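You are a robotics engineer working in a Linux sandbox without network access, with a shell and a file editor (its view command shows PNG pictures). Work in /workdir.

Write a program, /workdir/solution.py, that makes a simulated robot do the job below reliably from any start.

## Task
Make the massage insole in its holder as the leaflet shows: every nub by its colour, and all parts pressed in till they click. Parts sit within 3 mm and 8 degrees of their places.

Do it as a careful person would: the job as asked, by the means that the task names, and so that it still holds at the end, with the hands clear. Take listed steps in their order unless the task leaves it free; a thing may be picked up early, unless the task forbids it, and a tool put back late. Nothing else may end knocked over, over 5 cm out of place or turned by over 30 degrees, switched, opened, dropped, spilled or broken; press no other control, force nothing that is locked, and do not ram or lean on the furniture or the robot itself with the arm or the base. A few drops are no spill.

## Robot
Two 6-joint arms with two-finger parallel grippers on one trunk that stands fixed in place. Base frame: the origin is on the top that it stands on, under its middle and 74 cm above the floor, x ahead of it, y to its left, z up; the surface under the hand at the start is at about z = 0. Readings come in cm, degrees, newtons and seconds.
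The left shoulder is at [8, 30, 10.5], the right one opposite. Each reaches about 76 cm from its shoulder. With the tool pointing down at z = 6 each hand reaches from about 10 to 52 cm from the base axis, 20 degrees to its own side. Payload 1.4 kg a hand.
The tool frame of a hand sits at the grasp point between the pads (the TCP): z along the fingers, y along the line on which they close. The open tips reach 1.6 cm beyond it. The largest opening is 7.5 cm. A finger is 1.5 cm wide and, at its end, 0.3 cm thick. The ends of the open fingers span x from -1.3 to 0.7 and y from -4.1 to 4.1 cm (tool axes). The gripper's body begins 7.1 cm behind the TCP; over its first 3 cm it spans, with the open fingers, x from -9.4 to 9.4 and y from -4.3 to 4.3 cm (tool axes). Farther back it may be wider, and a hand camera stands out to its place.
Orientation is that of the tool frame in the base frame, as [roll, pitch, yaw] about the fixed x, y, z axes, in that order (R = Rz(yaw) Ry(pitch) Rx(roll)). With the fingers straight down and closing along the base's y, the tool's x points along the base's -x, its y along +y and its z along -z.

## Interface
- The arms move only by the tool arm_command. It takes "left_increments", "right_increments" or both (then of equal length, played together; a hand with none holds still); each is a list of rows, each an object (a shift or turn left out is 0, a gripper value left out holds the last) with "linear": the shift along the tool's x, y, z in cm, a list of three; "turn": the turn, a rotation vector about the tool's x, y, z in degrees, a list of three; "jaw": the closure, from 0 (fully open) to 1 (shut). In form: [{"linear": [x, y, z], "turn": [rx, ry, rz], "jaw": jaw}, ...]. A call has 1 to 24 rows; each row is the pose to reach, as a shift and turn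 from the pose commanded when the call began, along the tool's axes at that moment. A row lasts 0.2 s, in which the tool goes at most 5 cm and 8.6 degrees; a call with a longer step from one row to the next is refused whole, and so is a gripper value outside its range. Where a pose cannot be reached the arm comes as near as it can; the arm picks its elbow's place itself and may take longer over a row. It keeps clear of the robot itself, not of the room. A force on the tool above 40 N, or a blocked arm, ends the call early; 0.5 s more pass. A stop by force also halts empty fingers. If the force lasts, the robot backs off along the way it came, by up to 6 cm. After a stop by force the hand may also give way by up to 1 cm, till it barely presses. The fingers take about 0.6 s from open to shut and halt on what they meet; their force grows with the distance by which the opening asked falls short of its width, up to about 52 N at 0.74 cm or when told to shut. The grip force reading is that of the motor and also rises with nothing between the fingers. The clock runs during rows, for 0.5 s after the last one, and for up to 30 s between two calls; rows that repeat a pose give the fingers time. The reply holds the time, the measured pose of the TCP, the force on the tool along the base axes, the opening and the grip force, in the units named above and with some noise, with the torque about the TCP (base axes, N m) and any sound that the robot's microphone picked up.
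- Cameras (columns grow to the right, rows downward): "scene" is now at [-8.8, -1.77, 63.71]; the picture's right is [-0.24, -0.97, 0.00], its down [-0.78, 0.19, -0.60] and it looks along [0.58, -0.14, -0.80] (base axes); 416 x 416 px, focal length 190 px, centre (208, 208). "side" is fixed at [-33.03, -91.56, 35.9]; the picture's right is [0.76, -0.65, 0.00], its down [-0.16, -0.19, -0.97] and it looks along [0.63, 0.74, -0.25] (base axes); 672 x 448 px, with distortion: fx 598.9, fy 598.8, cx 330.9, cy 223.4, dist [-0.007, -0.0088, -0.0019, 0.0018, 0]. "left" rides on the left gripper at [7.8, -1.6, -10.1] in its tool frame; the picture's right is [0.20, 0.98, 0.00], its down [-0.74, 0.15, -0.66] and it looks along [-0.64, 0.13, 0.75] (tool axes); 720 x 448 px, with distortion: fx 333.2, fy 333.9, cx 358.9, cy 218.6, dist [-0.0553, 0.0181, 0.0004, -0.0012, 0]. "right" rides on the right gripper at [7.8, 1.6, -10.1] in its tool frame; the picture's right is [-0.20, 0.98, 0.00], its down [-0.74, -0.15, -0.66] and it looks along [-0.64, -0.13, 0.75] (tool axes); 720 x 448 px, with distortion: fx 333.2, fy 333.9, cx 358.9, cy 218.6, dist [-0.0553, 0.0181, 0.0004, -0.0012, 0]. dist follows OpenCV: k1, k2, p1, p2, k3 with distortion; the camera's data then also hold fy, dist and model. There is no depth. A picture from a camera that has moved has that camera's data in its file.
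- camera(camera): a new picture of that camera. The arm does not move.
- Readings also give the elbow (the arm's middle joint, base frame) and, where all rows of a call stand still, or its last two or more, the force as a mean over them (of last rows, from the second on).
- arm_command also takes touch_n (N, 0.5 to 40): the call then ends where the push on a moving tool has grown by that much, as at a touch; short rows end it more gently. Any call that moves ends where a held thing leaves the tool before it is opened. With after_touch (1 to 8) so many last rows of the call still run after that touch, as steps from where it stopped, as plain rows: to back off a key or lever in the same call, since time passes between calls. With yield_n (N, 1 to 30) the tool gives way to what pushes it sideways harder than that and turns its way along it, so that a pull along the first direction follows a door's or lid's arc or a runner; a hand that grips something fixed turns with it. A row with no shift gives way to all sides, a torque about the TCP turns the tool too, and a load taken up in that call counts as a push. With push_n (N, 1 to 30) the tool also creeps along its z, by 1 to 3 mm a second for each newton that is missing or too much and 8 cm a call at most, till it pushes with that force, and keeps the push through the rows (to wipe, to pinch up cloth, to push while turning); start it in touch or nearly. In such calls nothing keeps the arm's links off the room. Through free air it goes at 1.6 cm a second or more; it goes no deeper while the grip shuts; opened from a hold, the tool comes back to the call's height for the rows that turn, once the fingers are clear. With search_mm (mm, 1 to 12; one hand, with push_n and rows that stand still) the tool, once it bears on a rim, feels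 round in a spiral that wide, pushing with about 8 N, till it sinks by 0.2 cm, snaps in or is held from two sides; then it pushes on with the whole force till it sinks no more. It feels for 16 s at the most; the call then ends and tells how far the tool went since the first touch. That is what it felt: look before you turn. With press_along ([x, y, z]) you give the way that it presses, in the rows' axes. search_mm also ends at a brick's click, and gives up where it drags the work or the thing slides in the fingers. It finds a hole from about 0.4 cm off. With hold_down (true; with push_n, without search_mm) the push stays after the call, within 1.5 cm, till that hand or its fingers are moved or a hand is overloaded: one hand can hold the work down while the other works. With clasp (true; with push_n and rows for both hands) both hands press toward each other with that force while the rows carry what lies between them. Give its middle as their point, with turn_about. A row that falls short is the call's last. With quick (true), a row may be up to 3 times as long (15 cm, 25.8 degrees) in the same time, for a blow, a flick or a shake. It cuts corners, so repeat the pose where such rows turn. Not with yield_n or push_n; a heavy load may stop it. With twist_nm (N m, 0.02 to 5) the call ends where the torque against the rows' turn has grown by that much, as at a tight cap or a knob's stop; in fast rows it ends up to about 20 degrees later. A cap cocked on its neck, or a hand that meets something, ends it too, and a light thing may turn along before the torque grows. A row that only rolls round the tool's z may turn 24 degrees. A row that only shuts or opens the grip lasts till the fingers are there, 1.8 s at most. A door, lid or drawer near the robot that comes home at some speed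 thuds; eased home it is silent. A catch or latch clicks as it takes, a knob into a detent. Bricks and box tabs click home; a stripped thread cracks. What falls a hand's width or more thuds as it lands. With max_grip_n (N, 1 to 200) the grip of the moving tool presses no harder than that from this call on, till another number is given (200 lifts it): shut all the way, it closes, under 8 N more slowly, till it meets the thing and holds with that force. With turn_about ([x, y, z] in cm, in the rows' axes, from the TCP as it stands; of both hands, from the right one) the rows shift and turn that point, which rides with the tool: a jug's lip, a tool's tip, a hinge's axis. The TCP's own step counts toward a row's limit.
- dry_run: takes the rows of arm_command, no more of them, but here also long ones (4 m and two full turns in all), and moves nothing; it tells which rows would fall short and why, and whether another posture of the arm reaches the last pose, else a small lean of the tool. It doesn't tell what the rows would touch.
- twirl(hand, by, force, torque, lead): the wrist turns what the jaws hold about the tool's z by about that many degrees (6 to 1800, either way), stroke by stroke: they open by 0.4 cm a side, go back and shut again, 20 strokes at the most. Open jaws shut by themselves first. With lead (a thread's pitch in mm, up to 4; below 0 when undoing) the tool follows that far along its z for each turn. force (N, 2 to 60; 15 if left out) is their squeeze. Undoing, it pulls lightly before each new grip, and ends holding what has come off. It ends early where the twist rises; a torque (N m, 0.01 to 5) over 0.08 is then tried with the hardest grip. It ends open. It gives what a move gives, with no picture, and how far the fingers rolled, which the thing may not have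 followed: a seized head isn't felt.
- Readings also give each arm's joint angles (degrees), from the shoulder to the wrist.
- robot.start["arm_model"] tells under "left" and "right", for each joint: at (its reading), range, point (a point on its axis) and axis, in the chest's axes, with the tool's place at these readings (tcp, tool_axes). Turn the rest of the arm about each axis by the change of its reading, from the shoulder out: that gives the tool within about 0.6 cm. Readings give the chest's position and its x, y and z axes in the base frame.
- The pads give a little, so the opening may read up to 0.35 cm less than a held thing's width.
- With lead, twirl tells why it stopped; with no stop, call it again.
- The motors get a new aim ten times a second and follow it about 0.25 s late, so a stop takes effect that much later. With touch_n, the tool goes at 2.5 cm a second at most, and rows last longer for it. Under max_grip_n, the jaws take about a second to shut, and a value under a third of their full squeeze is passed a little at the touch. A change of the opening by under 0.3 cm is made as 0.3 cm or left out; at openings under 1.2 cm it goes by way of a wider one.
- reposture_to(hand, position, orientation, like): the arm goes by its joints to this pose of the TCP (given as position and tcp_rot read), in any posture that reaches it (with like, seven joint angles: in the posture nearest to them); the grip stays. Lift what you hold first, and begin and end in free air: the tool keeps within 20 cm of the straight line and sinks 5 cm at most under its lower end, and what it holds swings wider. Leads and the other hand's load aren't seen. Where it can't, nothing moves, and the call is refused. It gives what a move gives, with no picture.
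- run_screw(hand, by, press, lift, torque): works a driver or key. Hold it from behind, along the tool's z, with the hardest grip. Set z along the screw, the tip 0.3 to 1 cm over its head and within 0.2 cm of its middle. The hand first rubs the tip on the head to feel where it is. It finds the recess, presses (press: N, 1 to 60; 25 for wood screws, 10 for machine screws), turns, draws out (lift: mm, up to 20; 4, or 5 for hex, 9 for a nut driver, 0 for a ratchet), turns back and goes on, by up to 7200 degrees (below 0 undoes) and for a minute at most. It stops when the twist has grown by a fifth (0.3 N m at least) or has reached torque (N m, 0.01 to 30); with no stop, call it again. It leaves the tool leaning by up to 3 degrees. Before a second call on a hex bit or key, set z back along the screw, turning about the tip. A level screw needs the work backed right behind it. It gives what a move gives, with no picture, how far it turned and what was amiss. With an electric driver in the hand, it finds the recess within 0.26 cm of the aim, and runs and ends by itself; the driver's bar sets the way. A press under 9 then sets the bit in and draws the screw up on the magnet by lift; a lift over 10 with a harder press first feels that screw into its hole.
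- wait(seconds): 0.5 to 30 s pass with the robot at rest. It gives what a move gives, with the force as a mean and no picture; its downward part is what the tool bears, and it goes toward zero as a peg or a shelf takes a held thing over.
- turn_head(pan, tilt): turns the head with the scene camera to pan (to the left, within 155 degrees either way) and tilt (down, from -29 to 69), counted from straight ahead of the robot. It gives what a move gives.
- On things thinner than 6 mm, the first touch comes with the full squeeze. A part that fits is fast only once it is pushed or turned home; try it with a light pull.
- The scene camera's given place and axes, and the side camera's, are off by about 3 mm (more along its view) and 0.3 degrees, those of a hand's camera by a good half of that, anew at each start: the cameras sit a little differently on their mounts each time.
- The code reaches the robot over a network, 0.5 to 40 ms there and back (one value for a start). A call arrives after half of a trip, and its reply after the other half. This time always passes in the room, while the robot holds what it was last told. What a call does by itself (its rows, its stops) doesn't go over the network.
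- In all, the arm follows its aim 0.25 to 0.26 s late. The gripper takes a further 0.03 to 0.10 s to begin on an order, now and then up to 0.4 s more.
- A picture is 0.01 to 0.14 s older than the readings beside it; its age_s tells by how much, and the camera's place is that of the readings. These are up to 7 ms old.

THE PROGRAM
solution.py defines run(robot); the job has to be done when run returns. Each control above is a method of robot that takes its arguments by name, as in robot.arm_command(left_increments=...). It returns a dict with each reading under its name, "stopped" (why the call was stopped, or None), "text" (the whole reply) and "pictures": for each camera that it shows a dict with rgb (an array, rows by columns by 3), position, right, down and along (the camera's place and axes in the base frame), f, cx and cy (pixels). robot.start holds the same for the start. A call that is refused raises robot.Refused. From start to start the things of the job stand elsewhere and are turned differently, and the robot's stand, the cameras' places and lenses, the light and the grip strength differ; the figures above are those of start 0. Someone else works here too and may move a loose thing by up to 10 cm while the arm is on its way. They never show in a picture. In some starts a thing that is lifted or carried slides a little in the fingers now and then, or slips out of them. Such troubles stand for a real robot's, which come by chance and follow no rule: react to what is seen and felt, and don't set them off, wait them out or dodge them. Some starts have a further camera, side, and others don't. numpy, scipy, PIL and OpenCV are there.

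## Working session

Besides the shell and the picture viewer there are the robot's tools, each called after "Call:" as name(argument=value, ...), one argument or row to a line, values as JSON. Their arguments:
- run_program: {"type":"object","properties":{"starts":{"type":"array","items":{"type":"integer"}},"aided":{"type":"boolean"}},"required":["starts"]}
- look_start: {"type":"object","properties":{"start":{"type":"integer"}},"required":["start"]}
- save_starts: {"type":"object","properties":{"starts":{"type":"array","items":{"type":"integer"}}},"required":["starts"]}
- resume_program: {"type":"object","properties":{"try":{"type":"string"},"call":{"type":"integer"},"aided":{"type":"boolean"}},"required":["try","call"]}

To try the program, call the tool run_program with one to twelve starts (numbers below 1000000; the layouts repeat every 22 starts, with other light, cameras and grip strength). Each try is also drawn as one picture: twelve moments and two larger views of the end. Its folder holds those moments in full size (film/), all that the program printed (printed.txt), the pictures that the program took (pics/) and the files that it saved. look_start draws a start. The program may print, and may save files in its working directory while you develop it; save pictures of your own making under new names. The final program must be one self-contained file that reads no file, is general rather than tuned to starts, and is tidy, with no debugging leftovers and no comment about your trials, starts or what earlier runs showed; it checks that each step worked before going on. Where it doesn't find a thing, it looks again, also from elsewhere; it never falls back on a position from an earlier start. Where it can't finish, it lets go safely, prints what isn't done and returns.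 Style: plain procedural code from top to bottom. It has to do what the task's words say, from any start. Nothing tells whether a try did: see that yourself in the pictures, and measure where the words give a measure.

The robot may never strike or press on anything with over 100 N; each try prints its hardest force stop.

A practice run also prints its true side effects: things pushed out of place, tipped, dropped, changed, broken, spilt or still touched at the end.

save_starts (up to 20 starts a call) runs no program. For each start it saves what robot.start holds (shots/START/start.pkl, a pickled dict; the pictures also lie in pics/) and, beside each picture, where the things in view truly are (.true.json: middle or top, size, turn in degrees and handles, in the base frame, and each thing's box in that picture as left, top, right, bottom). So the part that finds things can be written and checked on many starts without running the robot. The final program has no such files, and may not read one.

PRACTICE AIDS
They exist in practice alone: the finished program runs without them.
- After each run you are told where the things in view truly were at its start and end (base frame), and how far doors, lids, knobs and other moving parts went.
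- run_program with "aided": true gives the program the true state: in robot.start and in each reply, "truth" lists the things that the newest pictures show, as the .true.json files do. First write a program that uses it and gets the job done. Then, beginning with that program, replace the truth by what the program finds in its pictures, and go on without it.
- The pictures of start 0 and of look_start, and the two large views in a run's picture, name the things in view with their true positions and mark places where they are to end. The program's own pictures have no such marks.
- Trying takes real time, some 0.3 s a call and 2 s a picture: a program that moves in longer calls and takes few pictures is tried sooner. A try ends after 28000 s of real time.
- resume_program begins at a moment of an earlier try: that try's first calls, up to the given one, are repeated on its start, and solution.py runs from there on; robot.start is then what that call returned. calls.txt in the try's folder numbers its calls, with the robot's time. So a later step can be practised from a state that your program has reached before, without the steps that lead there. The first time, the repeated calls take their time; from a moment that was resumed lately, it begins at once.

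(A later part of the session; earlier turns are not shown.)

```bash
cd /workdir/dev; cat p0_head.py p1_geom.py p2_vision.py
```

```text
"""Assemble the massage insole in its holder, in the order of the leaflet.

The head's camera finds the things roughly. The hands' cameras find them exactly, by laying their known outlines onto
the edges in a picture. A part is set into its hole by light touches, and is pressed till its click is heard.

Lengths are in cm, angles in degrees and forces in N. A pose is a 4 x 4 matrix, in the base frame if no other is named.
"""
import re
from contextlib import suppress
from copy import copy
from dataclasses import dataclass
from itertools import product
from types import SimpleNamespace

import cv2
import numpy as np
from scipy.interpolate import CubicSpline
from scipy.ndimage import gaussian_filter1d
from scipy.spatial.transform import Rotation

# The footbed, in its own frame: x toward the toes, z = 0 on its upper face.
OUTLINE = [(12.65, 0.53), (12.15, 2.09), (10.99, 3.26), (9.25, 4.07), (7.41, 4.56), (5.45, 4.59), (3.25, 4.21),
           (0.98, 3.74), (-1.05, 3.46), (-2.94, 3.47), (-5.05, 3.8), (-7.33, 4.2), (-9.6, 4.18), (-11.53, 3.23),
           (-12.64, 1.35), (-12.13, -0.54), (-10.6, -1.8), (-8.5, -2.31), (-6.11, -2.5), (-4.02, -2.82),
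           (-2.01, -3.32), (0.49, -3.99), (2.61, -4.43), (4.2, -4.61), (5.96, -4.59), (8.37, -4.08),
           (10.7, -2.87), (12.28, -1.23)]
FOOTBED_THICKNESS = 0.8
WAIST, WAIST_YAW = (-4.6, 0.5), -10.4
HEEL_HOLE, ARCH_SLOT = (-9.88, 1.02), (-2.46, 0.13)
HOLDER_RIM = [(-14.2, -5.6, 0), (13.95, -5.6, 0), (13.95, 7.2, 0), (-14.2, 7.2, 0)]
LEDGES = [(-3.0, 5.4, -0.2), (-6.5, -4.25, -0.2)]  # where a nub can lie on the holder, beside the footbed

# The nubs' holes with the colours that the leaflet gives them.
NUB_HOLES = {(-6.38, 0.78): 'black', (1.84, -0.19): 'black', (7.86, 0.11): 'black', (10.68, 1.77): 'black',
             (4.85, -0.16): 'blue', (7.57, 3.11): 'blue', (4.14, -3.11): 'blue',
             (4.36, 2.81): 'yellow', (7.35, -2.92): 'yellow', (10.46, -1.25): 'yellow'}

# The board that the nubs stand on, in its own frame: z = 0 on the tops of its sockets.
SOCKETS = [(x, y) for y in (-6, 0, 6) for x in (-6, 0, 6)] + [(12, 6)]
BOARD_RIM = [(-11.4, -13.77, -0.8), (17.22, -13.77, -0.8), (17.22, 10.87, -0.8), (-11.4, 10.87, -0.8)]

# Profiles of (radius, height), with 0 where a part rests. The arch support is such a shape, stretched along x.
SOCKET = [(0.75, -0.9), (0.75, 0.0)]
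NUB = [(0.607, 0.0), (0.607, 0.6), (0.59, 0.83), (0.54, 0.97), (0.45, 1.08), (0.32, 1.15), (0.14, 1.2)]
HEEL = [(1.99, 0.0), (1.99, 0.45), (1.97, 0.64), (1.92, 0.75), (1.84, 0.82), (1.72, 0.87), (1.56, 0.9)]
ARCH = [(1.27, 0.0), (1.27, 0.66), (1.21, 0.83), (1.07, 0.97), (0.84, 1.07), (0.53, 1.15), (0.0, 1.21)]
NUB_STEM = [(0.27, 0), (0.27, -0.55), (0.17, -0.7)]
HEEL_STEM = [(0.58, 0), (0.58, -0.7)]
ARCH_STEM = [(0.38, 0), (0.38, -0.7)]
ARCH_STRETCH = 1.82
STEM, MIDDLE = 0.7, 0.55  # a stem's length, and the height of a head's middle

# Colours as log(red / blue), log(green / blue), and the mix of red, green and blue in which each shade stands out.
COLOURS = {'black': (0.0, 0.0), 'blue': (-1.0, -0.45), 'yellow': (1.3, 1.1)}
SHADES = {'bright': (0.33, 0.33, 0.33), 'black': (-0.33, -0.33, -0.33), 'blue': (-0.7, 0.0, 0.7),
          'yellow': (0.3, 0.5, -0.8), 'orange': (0.9, -0.9, 0.0), 'green': (-0.9, 0.9, 0.0)}

# Heights above the table, and how far ahead it reaches.
HOLDER_TOP, RAIL_TOP, SOCKET_TOP = 2.0, 1.7, 1.8
TABLE_DEPTH = 54

# The arms: their links, the ranges of their joints, and where each waits while the other one works.
SIDES = {'left': 1, 'right': -1}
UPPER_ARM, FOREARM, WRIST, ELBOW_STRAIGHT = 26.4, 25.22, 7.48, 13.76
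TCP_FROM_WRIST = np.array([4.4, 0.0, 16.5])
JOINT_LOW = np.array([-140, -85, 15, -87, 5, -115])
JOINT_HIGH = np.array([140, 115, 170, 87, 175, 115])
PARK_HEIGHT, PARK_RADIUS, PARK_SWING = 19.0, 30.0, 50.0

# How far friction leaves each joint behind its command, and its stiffness in N m for a degree.
LAG = np.array([0.28, 0.45, 0.62, 0.48, 0.45, 0.38])
STIFFNESS = np.array([1.4, 1.4, 1.4, 0.175, 0.175, 0.175])

# The left hand's camera (its right, down and along as columns) and the open fingers' outline, in the tool frame.
CAMERA_PLACE = (7.77, -1.62, -10.1)
CAMERA_AXES = [[0.203, -0.7383, -0.6432], [0.9792, 0.1531, 0.1333], [0.0, -0.6569, 0.754]]
FINGER = [(0.31, 6.41, -4.55), (0.78, 4.42, -1.4), (0.73, 3.96, 1.39), (0.53, 3.76, 1.55), (-0.55, 3.7, 1.38),
          (-4.42, 3.83, -3.44)]
FINGER_ROOT = [(1.4, 6.0, -6.8), (1.6, 3.75, -6.0), (-4.6, 3.75, -6.0)]
FINGER_CORNER = (0.62, 0.0, 1.58)

# ---------------------------------------------------------------- poses and kinematics

def pose(place=(0, 0, 0), turn=(0, 0, 0)):
    result = np.eye(4)
    result[:3, :3] = cv2.Rodrigues(np.radians(np.asarray(turn, float)))[0]
    result[:3, 3] = place
    return result


def flat(x, y, z, yaw):
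    return pose((x, y, z), (0, 0, yaw))


def apply(frame, points):
    return np.asarray(points, float) @ frame[:3, :3].T + frame[:3, 3]


def nudged(frame, change):
    """The frame shifted by change[:3] and turned about its own origin by change[3:], in base axes."""
    result = pose(frame[:3, 3] + change[:3], change[3:])
    result[:3, :3] = result[:3, :3] @ frame[:3, :3]
    return result


def raised(frame, height):
    return pose((0, 0, height)) @ frame


def difference(goal, start):
    """The change that nudges start onto goal."""
    turn = Rotation.from_matrix(goal[:3, :3] @ start[:3, :3].T).as_rotvec(degrees=True)
    return np.r_[goal[:3, 3] - start[:3, 3], turn]


def yaw_of(frame):
    return np.degrees(np.arctan2(frame[1, 0], frame[0, 0]))


def heading_of(frame):
    """Which way the stem of a part points that lies on its side."""
    return np.degrees(np.arctan2(-frame[1, 2], -frame[0, 2]))


def slant_of(frame):
    return np.degrees(np.arccos(np.clip(frame[2, 2], -1, 1)))


def levelled(frame):
    return flat(*frame[:3, 3], yaw_of(frame))


def hand_pose(point, yaw, tilt, tool_point=(0, 0, 0)):
    """Fingers down, then tilted forward; the given point of the tool lies at point."""
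    return flat(*point, yaw) @ pose(turn=(0, 180 - tilt, 0)) @ pose(-np.asarray(tool_point, float))


def forward(side, joints):
    links = [((6, 30 * side, 10.5), (0, 0, -side), 0), ((2, 0, 0), (0, 1, 0), 0),
             ((0, 0, UPPER_ARM), (0, 1, 0), -ELBOW_STRAIGHT), ((0, 0, FOREARM), (0, 1, 0), ELBOW_STRAIGHT),
             ((0, 0, WRIST), (-side, 0, 0), -90), ((0, 0, 0), (0, 0, -side), 0)]
    frame = np.eye(4)
    for (place, axis, zero), angle in zip(links, joints):
        frame = frame @ pose(place, np.multiply(axis, angle + zero))
    return frame @ pose(TCP_FROM_WRIST)


def inverse(side, tool):
    """Joint angles for a tool pose, elbow up. Out of reach, the elbow comes out straight."""
    wrist = apply(tool, -TCP_FROM_WRIST) - (6, 30 * side, 10.5)
    swing = np.arctan2(wrist[1], wrist[0])
    outward, sideways = np.array([np.cos(swing), np.sin(swing), 0]), np.array([-np.sin(swing), np.cos(swing), 0])
    tool_x, tool_z = tool[:3, 0], tool[:3, 2]
    pitch = np.arctan2(tool_z @ outward, -tool_z[2])
    out, up = wrist @ outward - 2 - WRIST * np.sin(pitch), wrist[2] + WRIST * np.cos(pitch)
    bend = np.arccos(np.clip((out ** 2 + up ** 2 - UPPER_ARM ** 2 - FOREARM ** 2) / (2 * UPPER_ARM * FOREARM), -1, 1))
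    lean = np.arctan2(out, up) - np.arctan2(FOREARM * np.sin(bend), UPPER_ARM + FOREARM * np.cos(bend))
    ahead = outward * np.cos(pitch) + (0, 0, np.sin(pitch))
    roll = np.arctan2(np.cross(ahead, tool_x) @ tool_z, -ahead @ tool_x)
    angles = [-side * swing, lean, bend, np.pi - pitch - lean - bend, side * np.arcsin(tool_z @ sideways), side * roll]
    return np.degrees(angles) + (0, 0, ELBOW_STRAIGHT, -ELBOW_STRAIGHT, 90, 0)


def jacobian(side, joints, point=(0, 0, 0)):
    """How a point of the tool shifts and turns for each degree of each joint."""
    frames = [forward(side, joints + 0.01 * unit) @ pose(point) for unit in np.vstack([np.zeros(6), np.eye(6)])]
    return np.array([difference(frame, frames[0]) / 0.01 for frame in frames[1:]]).T

# ---------------------------------------------------------------- pictures

def make_view(picture, camera=None):
    """A picture with its lens and the pose of its camera (by default the pose given with it)."""
    if camera is None:
        camera = pose(picture['position'])
        axes = np.array([picture['right'], picture['down'], picture['along']]).T
        camera[:3, :3] = Rotation.from_matrix(axes).as_matrix()
    rgb = np.asarray(picture['rgb'], np.float32)
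    return SimpleNamespace(rgb=rgb, grey=rgb.mean(2), soft=cv2.GaussianBlur(np.log(rgb + 10), (0, 0), 1.0),
                           camera=camera, clear=np.ones(rgb.shape[:2], np.uint8),
                           focal=np.array([picture['f'], picture.get('fy', picture['f'])]),
                           centre=np.array([picture['cx'], picture['cy']]),
                           dist=np.array(picture.get('dist', np.zeros(5)), float))


def project(view, points):
    local = (points - view.camera[:3, 3]) @ view.camera[:3, :3]
    depth = np.maximum(local[..., 2], 0.5 * np.hypot(local[..., 0], local[..., 1]) + 1e-6)
    x, y = local[..., 0] / depth, local[..., 1] / depth
    k1, k2, p1, p2, k3 = view.dist
    r2 = x * x + y * y
    gain = 1 + r2 * (k1 + r2 * (k2 + r2 * k3))
    bent = [x * gain + 2 * p1 * x * y + p2 * (r2 + 2 * x * x), y * gain + p1 * (r2 + 2 * y * y) + 2 * p2 * x * y]
    return np.stack(bent, -1) * view.focal + view.centre


def on_level(view, pixel, z):
    """Where the ray through a pixel meets the level z."""
    normalised = np.reshape((np.asarray(pixel, float) - view.centre) / view.focal, (1, 1, 2))
    ray = view.camera[:3, :3] @ np.r_[cv2.undistortPoints(normalised, np.eye(3), view.dist).ravel(), 1]
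    return view.camera[:3, 3] + ray * (z - view.camera[2, 3]) / min(ray[2], -0.01)


def sample(image, pixels):
    return cv2.remap(image, pixels.astype(np.float32), None, cv2.INTER_LINEAR, borderMode=cv2.BORDER_REPLICATE)


def in_sight(view, pixels, margin=3):
    height, width = view.clear.shape
    inside = np.all((pixels >= margin) & (pixels < (width - margin, height - margin)), axis=-1)
    columns, rows = np.moveaxis(np.clip(pixels, 0, (width - 1, height - 1)).astype(int), -1, 0)
    return inside & (view.clear[rows, columns] > 0)


def from_above(view, image, centre, radius, z, density):
    """The image laid out on the level z round centre (columns along x, rows along y), and where it is valid."""
    steps = np.arange(-int(radius * density), int(radius * density) + 1) / density
    x, y = np.meshgrid(centre[0] + steps, centre[1] + steps)
    pixels = project(view, np.dstack([x, y, np.full_like(x, z)]))
    return sample(image, pixels), in_sight(view, pixels) & (x < TABLE_DEPTH)


# ---------------------------------------------------------------- shapes
# A contour is an array of rows (point, direction along it), with the thing on its left as seen by the camera.

def footbed_outline(count):
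    spline = CubicSpline(np.arange(len(OUTLINE) + 1), OUTLINE + OUTLINE[:1], bc_type='periodic')
    steps = np.arange(count) * len(OUTLINE) / count
    along = spline(steps, 1)
    return np.c_[spline(steps), 0 * steps, along / np.linalg.norm(along, axis=1, keepdims=True), 0 * steps]


def straight_edges(corners, counts):
    rows = []
    for first, last, count in zip(np.array(corners), np.array(corners[1:]), counts):
        along = (last - first) / np.linalg.norm(last - first)
        rows += [np.r_[first + (last - first) * (k + 0.5) / count, along] for k in range(count)]
    return np.array(rows)


def hole_rim(centre, radius, count, half_length=0.0):
    angles = (np.arange(count) + 0.5) * 2 * np.pi / count
    x = centre[0] + radius * np.cos(angles) + half_length * np.sign(np.cos(angles))
    return np.c_[x, centre[1] + radius * np.sin(angles), 0 * x, np.sin(angles), -np.cos(angles), 0 * x]


def footbed_contour(filled=()):
    rims = {HEEL_HOLE: hole_rim(HEEL_HOLE, 0.62, 16), ARCH_SLOT: hole_rim(ARCH_SLOT, 0.42, 20, 1.1)}
    rims.update({hole: hole_rim(hole, 0.31, 10) for hole in NUB_HOLES})
    return [footbed_outline(168)] + [rim for hole, rim in rims.items() if hole not in filled]


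def turned(profile, stretch=1.0):
    """Points on a body turned from a profile of (radius, height) and stretched along x."""
    radius, height = np.transpose(profile)
    angle = np.linspace(0, 2 * np.pi, 36, endpoint=False)[:, None]
    return np.stack([stretch * radius * np.cos(angle), radius * np.sin(angle), height + 0 * angle], -1).reshape(-1, 3)


def silhouette(body, eye, count):
    """The contour of a convex body as seen from eye, which is given in the body's frame."""
    ahead = (body.mean(0) - eye) / np.linalg.norm(body.mean(0) - eye)
    right = np.cross(ahead, np.eye(3)[np.argmin(np.abs(ahead))])
    seen = (body - eye) @ np.c_[right, np.cross(ahead, right)] / ((body - eye) @ ahead)[:, None]
    hull = cv2.convexHull(np.float32(seen * 1000), clockwise=True, returnPoints=False).ravel()
    hull = np.r_[hull, hull[0]]
    lengths = np.r_[0, np.cumsum(np.linalg.norm(np.diff(seen[hull], axis=0), axis=1))]

    def around(shares):
        return np.array([np.interp(shares % 1 * lengths[-1], lengths, column) for column in body[hull].T]).T

    shares = np.arange(count) / count
    along = around(shares + 0.01) - around(shares - 0.01)
    along -= np.outer(along @ ahead, ahead)
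    return np.c_[around(shares), along / np.linalg.norm(along, axis=1, keepdims=True)]


def part_contour(part, eye):
    """The silhouettes of a part's head and stem, without what each covers of the other."""
    head, stem = silhouette(part.body, eye, 60), silhouette(part.stem, eye, 32)

    def beside(rows, other):
        outward = np.cross(other[:, :3] - eye, other[:, 3:])
        return rows[np.max((rows[:, :3] - eye) @ outward.T, axis=1) > 0]

    return [np.vstack([beside(head, stem), beside(stem, head)])]


def board_contour(eye, occupied):
    """The board's rim, the sockets' feet and the nubs in them. The board's frame lies on the sockets' tops."""
    contours = [straight_edges([BOARD_RIM[k - 1], BOARD_RIM[k]], [18]) for k in range(4)]
    for socket in SOCKETS:
        shift = np.r_[socket, 0, 0, 0, 0]
        foot = silhouette(turned(SOCKET), eye - shift[:3], 24)
        top = silhouette(turned(NUB), eye - shift[:3], 24) if socket in occupied else hole_rim((0, 0), 0.33, 10)
        contours.append(np.vstack([foot[foot[:, 2] < -0.2], top]) + shift)
    return contours


# ---------------------------------------------------------------- finding and fitting

def edge_strength(rise, kind):
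    """How much a rise in red, green and blue, going outward, looks like the edge of a thing of some shade."""
    return np.sqrt(np.mean(rise ** 2, -1)) if kind == 'any' else -rise @ SHADES[kind]


def normals(view, points, ahead):
    """The pixels of a contour, and the outward direction at each."""
    pixels = project(view, points)
    along = project(view, ahead) - pixels
    return pixels, along[:, ::-1] * (-1, 1) / (np.linalg.norm(along, axis=1, keepdims=True) + 1e-9)


def find_edges(view, points, ahead, kind, reach):
    """Across a contour, look for the edge within reach pixels: its offset and contrast at each point."""
    pixels, across = normals(view, points, ahead)
    along = across[:, ::-1] * (1, -1)
    steps = np.arange(-reach - 4, reach + 4.1, 0.5)
    lines = pixels[:, None] + across[:, None] * steps[:, None]
    profiles = sum(sample(view.rgb, lines + k * along[:, None]) for k in (-1, 0, 1)) / 3
    profiles /= profiles.mean(2).max(1)[:, None, None] + 10
    if kind == 'line':
        response = -12 * gaussian_filter1d(profiles.mean(2), 3, order=2, axis=1)
    else:
        response = edge_strength(4 * gaussian_filter1d(profiles, 2, order=1, axis=1), kind)
    before, here, after = response[:, :-2], response[:, 1:-1], response[:, 2:]
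    peaks = (here >= before) & (here > after) & (np.abs(steps[1:-1]) <= reach)
    best = np.arange(len(pixels)), np.argmax(peaks * here * np.exp(-0.5 * (steps[1:-1] / reach) ** 2), axis=1)
    between = 0.25 * (before - after)[best] / np.minimum((before - 2 * here + after)[best], -1e-6)
    return pixels, across, steps[1:-1][best[1]] + between.clip(-0.5, 0.5), (here * peaks)[best]


def slide(view, pixels, across, kind, reach):
    """Shift a contour as a whole, by up to reach pixels, to where it lies best on edges. Gives shift and score."""
    shifts = np.stack(np.meshgrid(*[np.arange(-reach, reach + 1)] * 2), -1).reshape(-1, 1, 2)
    rise = sample(view.soft, pixels + shifts + 1.5 * across) - sample(view.soft, pixels + shifts - 1.5 * across)
    scores = np.tanh(edge_strength(rise, kind) / 0.25).mean(1)
    best = np.argmax(scores * (1 - 0.15 * np.sum(shifts[:, 0] ** 2, 1) / reach ** 2))
    return shifts[best, 0], scores[best]


def fit(view, shape, guess, spread, kind, reaches=(12, 8, 5, 3, 2, 2), slides=0):
    """Lay a shape onto the picture's edges, starting from a guessed pose that is good to spread (shifts, turns).

    shape(eye) gives a list of contours. In the first rounds (slides) each of them is matched as a whole.
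    The result has the pose, its covariance, and the number and share of the visible points that lie on an edge.
    """
    change, stiffness = np.zeros(6), np.diag(1 / np.square(spread))
    result = SimpleNamespace(pose=guess, covariance=np.linalg.inv(stiffness), count=0, share=0.0)
    for turn, reach in enumerate(reaches):
        frame = nudged(guess, change)
        contours = shape(apply(np.linalg.inv(frame), view.camera[:3, 3]))
        rows = np.vstack([np.c_[contour, np.full(len(contour), index)] for index, contour in enumerate(contours)])
        rows = rows[in_sight(view, project(view, apply(frame, rows[:, :3])))]
        if len(rows) < 6:
            return result
        points, ahead = rows[:, :3], rows[:, :3] + 0.05 * rows[:, 3:6]
        pixels, across, offsets, contrast = find_edges(view, apply(frame, points), apply(frame, ahead), kind, reach)
        for index in np.unique(rows[:, 6]) if turn < slides else []:
            part = rows[:, 6] == index
            shift, score = slide(view, pixels[part], across[part], kind, reach)
            offsets[part], contrast[part] = across[part] @ shift, score * 0.15 * part.sum() / len(contours[int(index)])
        moved = [project(view, apply(nudged(guess, change + 0.01 * unit), points)) for unit in np.eye(6)]
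        slopes = np.sum((np.array(moved) - pixels) * across, axis=2).T / 0.01
        trust = np.clip((contrast - 0.02) / 0.08, 0, 1) / (0.25 * reach) ** 2
        step = np.zeros(6)
        for _ in range(6):
            weights = trust / (1 + ((offsets - slopes @ step) / (0.3 * reach + 0.1)) ** 2) ** 2
            information = (slopes.T * weights) @ slopes + stiffness
            step = np.linalg.solve(information, (slopes.T * weights) @ offsets - stiffness @ change)
        change += step
    matched = (np.abs(offsets - slopes @ step) < 1.0) & (contrast > 0.03)
    return SimpleNamespace(pose=nudged(guess, change), covariance=np.linalg.inv(information),
                           count=int(matched.sum()), share=matched.mean())


def best_placement(maps, marks, centre, radius, z, yaws, density):
    """Slide and turn a set of marks over score maps. marks(yaw) gives rows (x, y, index of the map)."""
    size, span = maps[0].shape[0], 2 * int(radius * density) + 1
    corner, best = (size - span) // 2, (-np.inf, None)
    for yaw in yaws:
        rows = marks(yaw)
        total = np.zeros((span, span), np.float32)
        for x, y, index in rows:
            row, column = corner + int(round(y * density)), corner + int(round(x * density))
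            total += maps[int(index)][row:row + span, column:column + span]
        _, score, _, place = cv2.minMaxLoc(total)
        if score / len(rows) > best[0]:
            best = score / len(rows), flat(*(centre[:2] + (np.array(place) - span // 2) / density), z, yaw)
    return best


def find_outline(view, kind, centre, radius, z, yaws):
    """Search for the footbed's outline: a bright shape, or the holder's white line. Gives a score and a pose."""
    density = 3 if radius > 15 else 5
    image, valid = from_above(view, np.log(view.grey + 10), centre, radius + 14, z, 2 * density)
    image = cv2.GaussianBlur(image, (0, 0), 1.2)
    valid = cv2.erode(valid.astype(np.uint8), np.ones((9, 9)))

    def shifted(angle, distance):
        shift = np.float32([[1, 0, -np.cos(angle) * distance], [0, 1, -np.sin(angle) * distance]])
        return cv2.warpAffine(image, shift, image.shape[::-1], borderMode=cv2.BORDER_REPLICATE)

    maps = []
    for angle in np.arange(16) * np.pi / 8:
        outside, inside = shifted(angle, 4), shifted(angle, -4)
        score = (inside - outside) / 0.4 if kind == 'bright' else (image - np.maximum(inside, outside)) / 0.12
        score = cv2.dilate(np.clip(score, 0, 1) * valid, np.ones((3, 3)))
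        maps.append(cv2.GaussianBlur(np.where(valid, score, 0.25).astype(np.float32), (0, 0), 1.0)[::2, ::2].copy())
    outline = footbed_outline(56)

    def marks(yaw):
        outward = np.degrees(np.arctan2(outline[:, 4], outline[:, 3])) - 90 + yaw
        return np.c_[apply(flat(0, 0, 0, yaw), outline[:, :3])[:, :2], np.round(outward / 22.5) % 16]

    return best_placement(maps, marks, centre, radius, z, yaws, density)


def find_board(view, centre, radius, z, yaws):
    """Search for the grid of nubs and sockets, as spots that stand out. Gives a score and a pose."""
    density = 4
    image, valid = from_above(view, np.log(view.rgb + 10), centre, radius + 15, z + 0.4, density)
    ground = cv2.medianBlur(np.uint8(image * 45), 15) / np.float32(45)
    spots = np.linalg.norm(cv2.GaussianBlur(image - ground, (0, 0), 1.2), axis=2)
    around = cv2.dilate(spots, np.uint8(np.abs(np.hypot(*np.mgrid[-11:12, -11:12]) - 10) < 1))
    score = cv2.GaussianBlur(cv2.dilate(np.clip((spots - around) / 0.3, 0, 1), np.ones((3, 3))), (0, 0), 1.0)
    score = np.where(valid, score, 0.25).astype(np.float32)
    sockets = np.c_[SOCKETS, np.zeros(len(SOCKETS))]
    return best_placement([score], lambda yaw: apply(flat(0, 0, 0, yaw), sockets), centre, radius, z, yaws, density)


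def chroma(image):
    """Colours free of brightness, from a picture of logarithms."""
    return image[..., :2] - image[..., 2:]


def colour_of(view, frame):
    """The colour of the nub that stands at a pose, or None if it is hidden."""
    spots = project(view, apply(frame, turned([(0.15, 0.7), (0.3, 0.7)])))
    seen = np.median(chroma(sample(view.soft, spots[None]))[0], axis=0)
    if in_sight(view, spots).all():
        return min(COLOURS, key=lambda colour: np.linalg.norm(seen - COLOURS[colour]))


def find_pad(view, colour, half_size, centre, radius, z, yaws):
    """Search for a patch of a pad's colour and size. Gives a score and a pose, whose yaw is only a guess."""
    density = 5
    image, valid = from_above(view, view.soft, centre, radius + 5, z + 0.6, density)
    tint = np.where(valid, image @ SHADES[colour], np.nan)
    score = np.nan_to_num(np.clip((tint - np.nanmedian(np.r_[tint.ravel(), 0])) / 0.3, 0, 1)).astype(np.float32)
    rings = np.vstack([turned([(size, 0)])[::2] * (*half_size, 0) + (0, 0, size > 1) for size in (0.4, 0.8, 1.4)])
    return best_placement([1.5 * score, -2 * score], lambda yaw: apply(flat(0, 0, 0, yaw), rings), centre, radius, z,
                          [np.mean(yaws)], density)


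def taken(places, known):
    """Which places are those of known things, and not well above them."""
    offsets = places[..., None, :] - known
    return np.any((np.hypot(offsets[..., 0], offsets[..., 1]) < 0.9) & (offsets[..., 2] < 1), axis=-1)


def find_spots(views, part, centre, radius, known):
    """Places round centre where the views agree on a patch of a part's colour and size, the likeliest first."""
    steps = np.arange(-radius, radius, 0.25)
    places = np.stack(np.meshgrid(centre[0] + steps, centre[1] + steps, np.arange(0.6, 4.3, 0.4)), -1)
    places = places.reshape(len(steps), -1, 3)
    ring, scores = turned([(1, 0)])[::3, :2], 1.0 * (places[..., 0] < TABLE_DEPTH) * ~taken(places, known)
    for view in views:
        tint, pixels = view.soft @ np.float32(SHADES[part.colour]), project(view, places)
        scale = view.focal / ((places - view.camera[:3, 3]) @ view.camera[:3, 2]).clip(1)[..., None]
        inner, outer = (np.array([sample(tint, pixels + size * scale * point) for point in ring])
                        for size in (0.65 * part.half_size[1], 1.35 * part.half_size[0]))
        contrast = np.mean(np.tanh((np.minimum(inner, inner.mean(0)) - outer) / 0.25).clip(0), 0)
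        scores *= np.where(in_sight(view, pixels), contrast, 0.25)
    spots = []
    for _ in range(6):
        spots.append(places.reshape(-1, 3)[scores.argmax()])
        scores[np.linalg.norm((places - spots[-1])[..., :2], axis=-1) < 0.4 + part.half_size[1]] = 0
    return spots


def evidence(views, part, frame, reach):
    """How much of a part's contour at a pose the views bear out, less what they miss."""
    total = 0
    for view in views:
        rows = part_contour(part, apply(np.linalg.inv(frame), view.camera[:3, 3]))[0]
        pixels, across = normals(view, apply(frame, rows[:, :3]), apply(frame, rows[:, :3] + 0.05 * rows[:, 3:]))
        if in_sight(view, pixels).mean() > 0.7:
            total += max(slide(view, pixels, across, part.colour, reach)[1] - 0.4, 0) * len(rows) / 60
    return total / len(views)


def fit_loose(views, part, middle, slant):
    """The pose of a part whose head is about at middle, and whose axis is about at that slant."""
    frame = max([flat(*middle, yaw) @ pose(turn=(0, slant, 0)) @ pose((0, 0, -MIDDLE)) for yaw in range(0, 360, 15)],
                key=lambda seed: evidence(views, part, seed, 8))
    noise = np.diag(np.square([0.1, 0.1, 0.1, 1, 1, 1]))
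    for reaches, turn in (((14, 8, 5, 3), 10), ((6, 4, 2, 2), 5)):
        fits = [fit(view, lambda eye: part_contour(part, eye), frame, [0.4] * 3 + [turn] * 3, part.colour, reaches)
                for view in views]
        weights = [np.linalg.inv(found.covariance + noise) * (found.share ** 2 + 0.001) for found in fits]
        change = sum(weight @ difference(found.pose, frame) for weight, found in zip(weights, fits))
        frame = nudged(frame, np.linalg.solve(sum(weights), change))
    return frame
```

```bash
cd /workdir/dev; cat p3_arm.py p4_things.py
```

```text
# ---------------------------------------------------------------- the arms
# The joints trail their command by LAG, and truly stand off their readings by offsets that are learnt from pictures.

class Trouble(Exception):
    """A step can't be done."""


class Lost(Exception):
    """A part is neither in the fingers nor where it was. The argument is a place near which it may lie."""


def read(arm, reply):
    tool = pose(reply[arm.name + '_position'])
    tool[:3, :3] = Rotation.from_euler('xyz', reply[arm.name + '_tcp_rot'], degrees=True).as_matrix()
    arm.joints, arm.gap, arm.reply = inverse(arm.side, tool), reply[arm.name + '_finger_gap'], reply
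    for sound in re.findall('snap|click|pop', ' '.join(re.findall('heard.*', reply['text']))):
        arm.clicked = sound != 'pop'
    if arm.gap < 0.5 * arm.load or arm.load and 'left the tool' in (reply['stopped'] or ''):
        arm.aim, arm.synced, arm.load = arm.joints, False, 0
        raise Lost(hand(arm)[:3, 3])


def make_arm(robot, name):
    side = SIDES[name]
    mount = pose(np.multiply(CAMERA_PLACE, (1, side, 1)))
    mirror = [[side, 1, 1], [1, side, side], [side, 1, 1]]
    mount[:3, :3] = Rotation.from_matrix(np.multiply(CAMERA_AXES, mirror)).as_matrix()
    arm = SimpleNamespace(robot=robot, name=name, side=side, mount=mount, offsets=np.zeros(6), synced=False,
                          covariance=np.diag(np.square([0.2, 1.5, 1.5, 2.5, 2.0, 3.0])),
                          clicked=False, load=0, taken_at=None)
    read(arm, robot.start)
    arm.aim = arm.joints
    arm.park = flat(6, 30 * side, 0, PARK_SWING * side) @ hand_pose((PARK_RADIUS, 0, PARK_HEIGHT), 0, 15)
    return arm


def hand(arm):
    """The true pose of the tool, as far as it is known."""
    return forward(arm.side, arm.joints + arm.offsets)


def margin(arm, frame):
    """How far from its end the most strained joint stays at a pose."""
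    joints = inverse(arm.side, frame) - arm.offsets
    return min(np.min(joints - JOINT_LOW), np.min(JOINT_HIGH - joints))


def bearing(arm, point):
    return np.degrees(np.arctan2(point[1] - 30 * arm.side, point[0] - 6))


def within_reach(arm, frame):
    """The pose, with the fingers leant away from the arm's base as far as it takes to reach it."""
    angle = np.radians(bearing(arm, frame[:3, 3]))
    leant = [nudged(frame, lean * np.array([0, 0, 0, np.sin(angle), -np.cos(angle), 0])) for lean in range(0, 40, 2)]
    return max(leant, key=lambda option: min(margin(arm, option), 2))


def viewpoint(arm, target, distance, yaw=None):
    """A pose from which the hand's camera sees the target above the fingertips."""
    yaw = bearing(arm, target) if yaw is None else yaw
    options = [hand_pose(target, yaw, tilt, apply(arm.mount, (0, -0.3 * distance, 0.95 * distance)))
               for tilt in range(-10, 41, 5)]
    return max(options, key=lambda option: min(margin(arm, option), 3))


def lag(joints):
    return LAG + (0, np.clip((joints[1] - 30) / 100, 0, 0.4), 0, 0, 0, 0)


def send(arm, aims, jaw=None, **options):
    """Command the sets of joint angles in turn, with rows between them where they lie far apart."""
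    steps, closure = [], {} if jaw is None else {'jaw': jaw}
    for first, last in zip([arm.aim] + aims, aims):
        change = difference(forward(arm.side, last), forward(arm.side, first))
        count = int(max(np.linalg.norm(change[:3]) / 4.6, np.linalg.norm(change[3:]) / 8)) + 1
        steps += list(np.linspace(first, last, count + 1)[1:])
    for first in range(0, len(steps), 24):
        back, rows = np.linalg.inv(forward(arm.side, arm.aim)), []
        for arm.aim in steps[first:first + 24]:
            step = difference(back @ forward(arm.side, arm.aim), np.eye(4))
            rows.append({'linear': step[:3].tolist(), 'turn': step[3:].tolist(), **closure})
        reply = arm.robot.arm_command(**{arm.name + '_increments': rows}, **options)
        read(arm, reply)
        if reply['stopped'] or 'out of reach' in reply['text']:
            arm.aim, arm.synced = arm.joints, False
            break
    return reply


def path(arm, start, goal, pace):
    """Poses from start to goal that swing round the arm's base, at most pace apart."""
    base = pose((6, 30 * arm.side, 0))
    first, last = (complex(*(frame - base)[:2, 3]) for frame in (start, goal))
    swing = np.degrees(np.angle(last / first))

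    def swung(share):
        return base @ flat(0, 0, 0, swing * share) @ np.linalg.inv(base)

    change = difference(swung(-1) @ goal, start)
    length = np.hypot(np.linalg.norm(change[:3]), np.radians(swing) * max(abs(first), abs(last)))
    turn = np.linalg.norm(change[3:] + (0, 0, swing))
    count = int(max(length / pace, turn / 5.5)) + 1
    shares = np.arange(1, count + 1) / count
    if count > 2:
        shares = np.r_[shares[:-1], 1 - 0.35 / count, 1]
    return [swung(share) @ nudged(start, change * share) for share in shares]


def drive(arm, goal, jaw=None, pace=3.2, **options):
    """Go to a pose, each joint's command leading it by its lag."""
    joints, slack, aims = arm.joints, arm.aim - arm.joints, []
    for frame in path(arm, hand(arm), goal, pace):
        if margin(arm, frame) < 0:
            frame = within_reach(arm, frame)
        wanted = inverse(arm.side, frame) - arm.offsets
        slack = np.clip(slack + 6 * (wanted - joints), -lag(wanted), lag(wanted))
        joints = wanted
        aims.append(wanted + slack)
    return send(arm, aims, jaw, **options)


def synchronise(arm):
    """A stop leaves the commanded pose unknown. In free air, command a known one."""
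    if not arm.synced:
        aim = forward(arm.side, arm.aim)
        orientation = Rotation.from_matrix(aim[:3, :3]).as_euler('xyz', degrees=True)
        with suppress(arm.robot.Refused):
            read(arm, arm.robot.reposture_to(hand=arm.name, position=aim[:3, 3].tolist(),
                                             orientation=orientation.tolist(),
                                             like=arm.reply[arm.name + '_joint angles']))
            arm.synced = True


def travel(arm, goal, jaw=None, height=8.0):
    """Rise, cross over the work, and come down to a pose in free air. Tells whether the arm got there."""
    here = hand(arm)
    far = np.linalg.norm(difference(goal, here)[:2]) > 1.5 or not arm.synced
    stops = [raised(frame, height - frame[2, 3]) for frame in (here, goal) if far and frame[2, 3] < height - 1]
    for stop in stops + [goal]:
        for _ in range(3):
            if drive(arm, stop, jaw if stop is goal else None)['stopped']:
                return False
            if np.abs(arm.aim - arm.joints).max() > 3:
                arm.aim, arm.synced = arm.joints, False
            if np.linalg.norm(difference(stop, hand(arm))[:3]) < 1.5:
                break
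        else:
            return False
        if hand(arm)[2, 3] > height - 1.5:
            synchronise(arm)
    return True


def parked(arm):
    return np.linalg.norm(difference(arm.park, hand(arm))[:3]) < 3


def park(arm):
    """Swing the arm out of the way of the other one and of the head's camera."""
    if not parked(arm):
        travel(arm, arm.park, height=PARK_HEIGHT - 2)


def lower(arm, goal, point, tolerance):
    """Come down to a pose, anew till a point of the tool lies within tolerance of its place, along the tool's axes."""
    bias = np.zeros(3)
    for _ in range(4):
        drive(arm, pose(bias) @ goal, pace=0.8)
        miss = apply(goal, point) - apply(hand(arm), point)
        if np.all(np.abs(apply(np.linalg.inv(levelled(goal)), goal[:3, 3] + miss)) < tolerance):
            return True
        bias += 0.6 * miss
        drive(arm, raised(goal, 1.5))
        if miss[2] < -0.7:
            break
    return False


def wrist_step(arm, tip, target):
    """The turns of the shoulder and the wrist's joints that take a frame on the tool to a place and heading."""
    slopes = jacobian(arm.side, arm.joints + arm.offsets, tip[:3, 3])[np.ix_([0, 1, 2, 5], [1, 3, 4, 5])]
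    return np.linalg.solve(slopes, difference(target, hand(arm) @ tip)[[0, 1, 2, 5]])


def poise(arm, tip, target, height):
    """Hold a frame on the tool so that the shoulder alone would lower it by height onto the target.

    The wrist sticks and slips, so it always comes in from the same side, anew till it is there.
    """
    rise = jacobian(arm.side, arm.joints + arm.offsets, tip[:3, 3])[2, 1]
    lift = wrist_step(arm, tip, target)[0] + height / rise
    upper = arm.joints[:3] + (0, lift + np.clip(3 * lift, -1.2, 0.4), 0)
    aims = [np.r_[(arm.aim[:3] + upper) / 2, arm.joints[3:]], np.r_[upper, arm.joints[3:]]]
    for attempt in range(4):
        wrist = arm.joints[3:] + wrist_step(arm, tip, target)[1:] + 0.85 * LAG[3:]
        send(arm, aims + [np.r_[upper, wrist - run_up] for run_up in (1.2, 1.8, 1.8, 1.2, 0.6, 0.0)])
        short = wrist_step(arm, tip, target)
        say('poise short', short, 'height %.2f' % (-short[0] * rise))  #DBG
        if np.hypot(*short[1:3]) < 0.16 + 0.04 * attempt or not arm.synced:
            return
        aims = []


def leaning(arm, point, force):
    """How far the joints' commands must lead them to push a point of the tool straight down."""
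    return -force * np.degrees(jacobian(arm.side, arm.joints + arm.offsets, point)[2]) / 100 / STIFFNESS


def probe(arm, point, depth):
    """Lower a point of the tool by the shoulder alone, then push on lightly."""
    start = np.r_[arm.joints[0], arm.aim[1], arm.joints[2:]]
    landed = start.copy()
    landed[1] = arm.joints[1] + 0.75 - depth / jacobian(arm.side, arm.joints + arm.offsets, point)[2, 1]
    push = leaning(arm, point, 5)
    send(arm, list(np.linspace(start, landed, 4)) + [landed + share * push for share in (0.3, 0.65, 1)])


def press(arm, point, force):
    """Push a point of the tool straight down, and ease off again."""
    pushing = arm.joints + leaning(arm, point, force)
    send(arm, list(np.linspace(arm.aim, pushing, 7)[1:]) + [pushing] * 2)
    send(arm, list(np.linspace(arm.aim, arm.joints, 4)[1:]))


def jaw_for(gap):
    return float(np.clip(1 - gap / 7.5, 0, 1))


def set_jaw(arm, gap, **options):
    return send(arm, [arm.aim], jaw_for(gap), **options)


def let_go(arm, widening=0.8):
    arm.load = 0
    set_jaw(arm, arm.gap + widening)
    drive(arm, raised(hand(arm), 3), pace=1.0)


def calibrate_camera(arm):
    """Find how the camera sits on the hand from the outline of the wide open fingers."""
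    view = make_view(arm.robot.camera(camera=arm.name)['pictures'][arm.name], arm.mount)
    contours = [straight_edges(np.multiply(FINGER, (1, side, 1))[::side], [12, 12, 3, 4, 20][::side])
                for side in (1, -1)]
    found = fit(view, lambda eye: contours, np.eye(4), [0.2] * 6, 'black')
    if found.share > 0.65:
        arm.mount = np.linalg.inv(found.pose) @ arm.mount
    return found.share > 0.65


def hide(view, points, margin=4):
    """Mark the part of the picture that a convex thing covers."""
    hull = cv2.convexHull(project(view, points).astype(np.int32))
    cv2.fillConvexPoly(view.clear, hull, 0)
    cv2.polylines(view.clear, [hull], True, 0, 2 * margin)


def look(arm):
    view = make_view(arm.robot.camera(camera=arm.name)['pictures'][arm.name], hand(arm) @ arm.mount)
    finger = np.array(FINGER + FINGER_ROOT) - (0, (7.5 - arm.gap) / 2, 0)
    for side in (1, -1):
        hide(view, apply(hand(arm), finger * (1, side, 1)))
    view.clear[335:, 80:640] = 0
    return view


def learn(arm, found, z):
    """Learn the joint offsets from a thing that lies level at height z."""
    local = np.linalg.inv(hand(arm)) @ found.pose

    def misfit(offsets):
        frame = forward(arm.side, arm.joints + offsets) @ local
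        return np.r_[frame[2, 3] - z, np.degrees([-frame[1, 2], frame[0, 2]])]

    slopes = np.array([misfit(arm.offsets + 0.01 * unit) - misfit(arm.offsets) for unit in np.eye(6)]).T / 0.01
    arm.covariance = arm.covariance + np.eye(6) * 0.05 ** 2
    noise = 0.12 ** 2 * slopes @ slopes.T + 4 * found.covariance[2:5, 2:5] + np.diag([0.03, 0.1, 0.1]) ** 2
    gain = arm.covariance @ slopes.T @ np.linalg.inv(slopes @ arm.covariance @ slopes.T + noise)
    arm.offsets = arm.offsets - gain @ misfit(arm.offsets)
    arm.covariance = arm.covariance - gain @ slopes @ arm.covariance


# ---------------------------------------------------------------- keeping track of things
# Each arm remembers where it saw a thing, and from which joint angles, so that its own errors cancel.

def make_thing(name, z, shape, kind, search, least, **more):
    """A thing to look for. Unless it has fallen, it lies level at height z."""
    thing = SimpleNamespace(name=name, z=z, shape=shape, kind=kind, search=search, least=least, slides=0,
                            large=True, fallen=False, rough=None, seen={})
    vars(thing).update(more)
    return thing


def make_pad(name, colour, body):
    return make_thing(name, SOCKET_TOP, lambda eye: [silhouette(body, eye, 60)], colour,
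                      lambda view, *area: find_pad(view, colour, body[:, :2].max(0), *area), 30, large=False)


def where(arm, thing):
    if arm.name not in thing.seen:
        return thing.rough
    joints, local = thing.seen[arm.name]
    return forward(arm.side, joints + arm.offsets) @ local


def remember(arm, thing, frame):
    thing.seen[arm.name] = arm.joints, np.linalg.inv(hand(arm)) @ frame


def sight(work, arm, thing, view):
    """Find a thing in a picture: where it was, else round about. Tells whether it was found."""
    last, lean = where(arm, thing), 6 if thing.fallen else 3
    for radius, turn in ((0, 0), (4, 8), (18, 40))[arm.name not in thing.seen:3 if thing.search else 1]:
        guess, spread, reaches = last, [0.5, 0.5, 0.5, 1, 1, 1], (16, 8, 5, 3, 2, 2)
        if radius:
            guess = thing.search(view, last[:2, 3], radius, thing.z, yaw_of(last) + np.arange(-turn, turn + 1, 2))[1]
            spread, reaches = [1, 1, 1, lean, lean, 3], (22, 14, 10, 6, 4, 2, 2)
        if not thing.large:
            spread = np.r_[spread[:2], 0.25, 0.5, 0.5, 30 if radius else 1]
        elif not radius and np.abs(arm.joints - thing.seen[arm.name][0]).max() < 8:
            spread = [0.15, 0.15, 0.1, 0.3, 0.3, 0.3]
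        masked = copy(view)
        masked.clear = view.clear.copy()
        for part in work.parts if thing is work.bed else []:
            if part.seated:
                hide(masked, apply(guess @ part.seat, part.body), 6)
        found = fit(masked, thing.shape, guess, spread, thing.kind, reaches, thing.slides)
        least = thing.least if radius else min(thing.least, 25)
        plausible = found.share > 0.6 if thing.fallen else found.share > 0.75 and slant_of(found.pose) < 10
        if plausible and found.count > least:
            if np.linalg.norm(difference(found.pose, last)[:2]) > 3:
                thing.seen = {}
                say('NOTE moved', thing.name, difference(found.pose, last)[:2])  #DBG
            remember(arm, thing, found.pose)
            if thing.large and not thing.fallen:
                learn(arm, found, thing.z)
            place = where(arm, thing)
            thing.rough = place if thing.fallen else flat(*place[:2, 3], thing.z, yaw_of(place))
            for socket in work.nubs if thing is work.board else []:
                work.nubs[socket] = colour_of(view, found.pose @ pose((*socket, 0))) or work.nubs[socket]
            return True
    return False


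def survey(work, things):
    """Search the whole table for things with the head's camera. What is hidden keeps its last known place."""
    view = make_view(work.robot.camera(camera='scene')['pictures']['scene'])
    for thing in things:
        score, place = thing.search(view, np.array([28.0, 0.0]), 48, thing.z, np.arange(-42, 43, 3))
        say('survey', thing.name, '%.2f' % score, place[:3, 3], '%.0f' % yaw_of(place))  #DBG
        thing.seen = {}
        if score > (0.3 if thing.large else 0.55) and place[0, 3] > 8:
            thing.rough = place


def bring(work, arm, goal, jaw=None, height=8.0):
    """Park the other arm and travel to a pose."""
    for other in work.arms:
        if other is not arm:
            park(other)
    work.arm, height = arm, PARK_HEIGHT - 2 if parked(arm) else height
    if not (travel(arm, goal, jaw, height) or travel(arm, goal, jaw, height + 3)):
        raise Trouble(f'the {arm.name} arm is blocked')


def look_at(work, arm, target, distance, turn):
    """Take a picture of a place from above, or from as near to that viewpoint as the arm gets."""
    with suppress(Trouble):
        bring(work, arm, viewpoint(arm, target, distance, bearing(arm, target) + turn), None if arm.load else 0.0, 11)
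    return look(arm)


def locate(work, arm, thing):
    """Look for a thing from above, from more than one side, and with the head's camera if that fails."""
    for attempt, (distance, turn) in enumerate(((27, 0), (36, 30), (30, 0), (36, -30))):
        if attempt == 2:
            park(arm)
            survey(work, [thing])
        if sight(work, arm, thing, look_at(work, arm, thing.rough[:3, 3], distance, turn)):
            return
    raise Trouble(f'the {thing.name} is not to be found') if thing.large else Lost(thing.rough[:3, 3])


def best_of(options):
    return max(options, key=lambda option: option.score)


def scan(work, part, place, distance, radius):
    """Search round a place for a loose part, from three sides. Gives the evidence for it and its pose."""
    arm, target = work.arm, np.r_[place[:2], max(place[2], 2)]
    views = [look_at(work, arm, target, distance, turn) for turn in (40, -40, 0)]
    for thing in (work.bed, work.board):
        if arm.name in thing.seen and np.linalg.norm(thing.rough[:3, 3] - target) < 22:
            sight(work, arm, thing, views[-1])
    sockets = [(*socket, MIDDLE if socket in work.nubs else -0.9) for socket in SOCKETS]
    seats = [apply(other.seat, (0, 0, MIDDLE)) for other in work.parts
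             if other.seated or part.nub and other.colour == 'green']
    known = np.vstack([apply(where(arm, work.board), sockets), apply(where(arm, work.bed), seats)])
    found = []
    for spot, slant in product(find_spots(views, part, target, radius, known), (0, 90) if part.nub else (0,)):
        frame = fit_loose(views, part, spot, slant)
        doubt = taken(apply(frame, (0, 0, MIDDLE)), known) + 0.004 * abs(slant_of(frame) - slant) * part.nub
        found.append(SimpleNamespace(score=evidence(views, part, frame, 10) - doubt, pose=frame))
    say('scan', part.name, np.array([option.score for option in found]), apply(best_of(found).pose, (0, 0, MIDDLE)), 'slant %.0f heading %.0f' % (slant_of(best_of(found).pose), heading_of(best_of(found).pose)))  #DBG
    return best_of(found)
```

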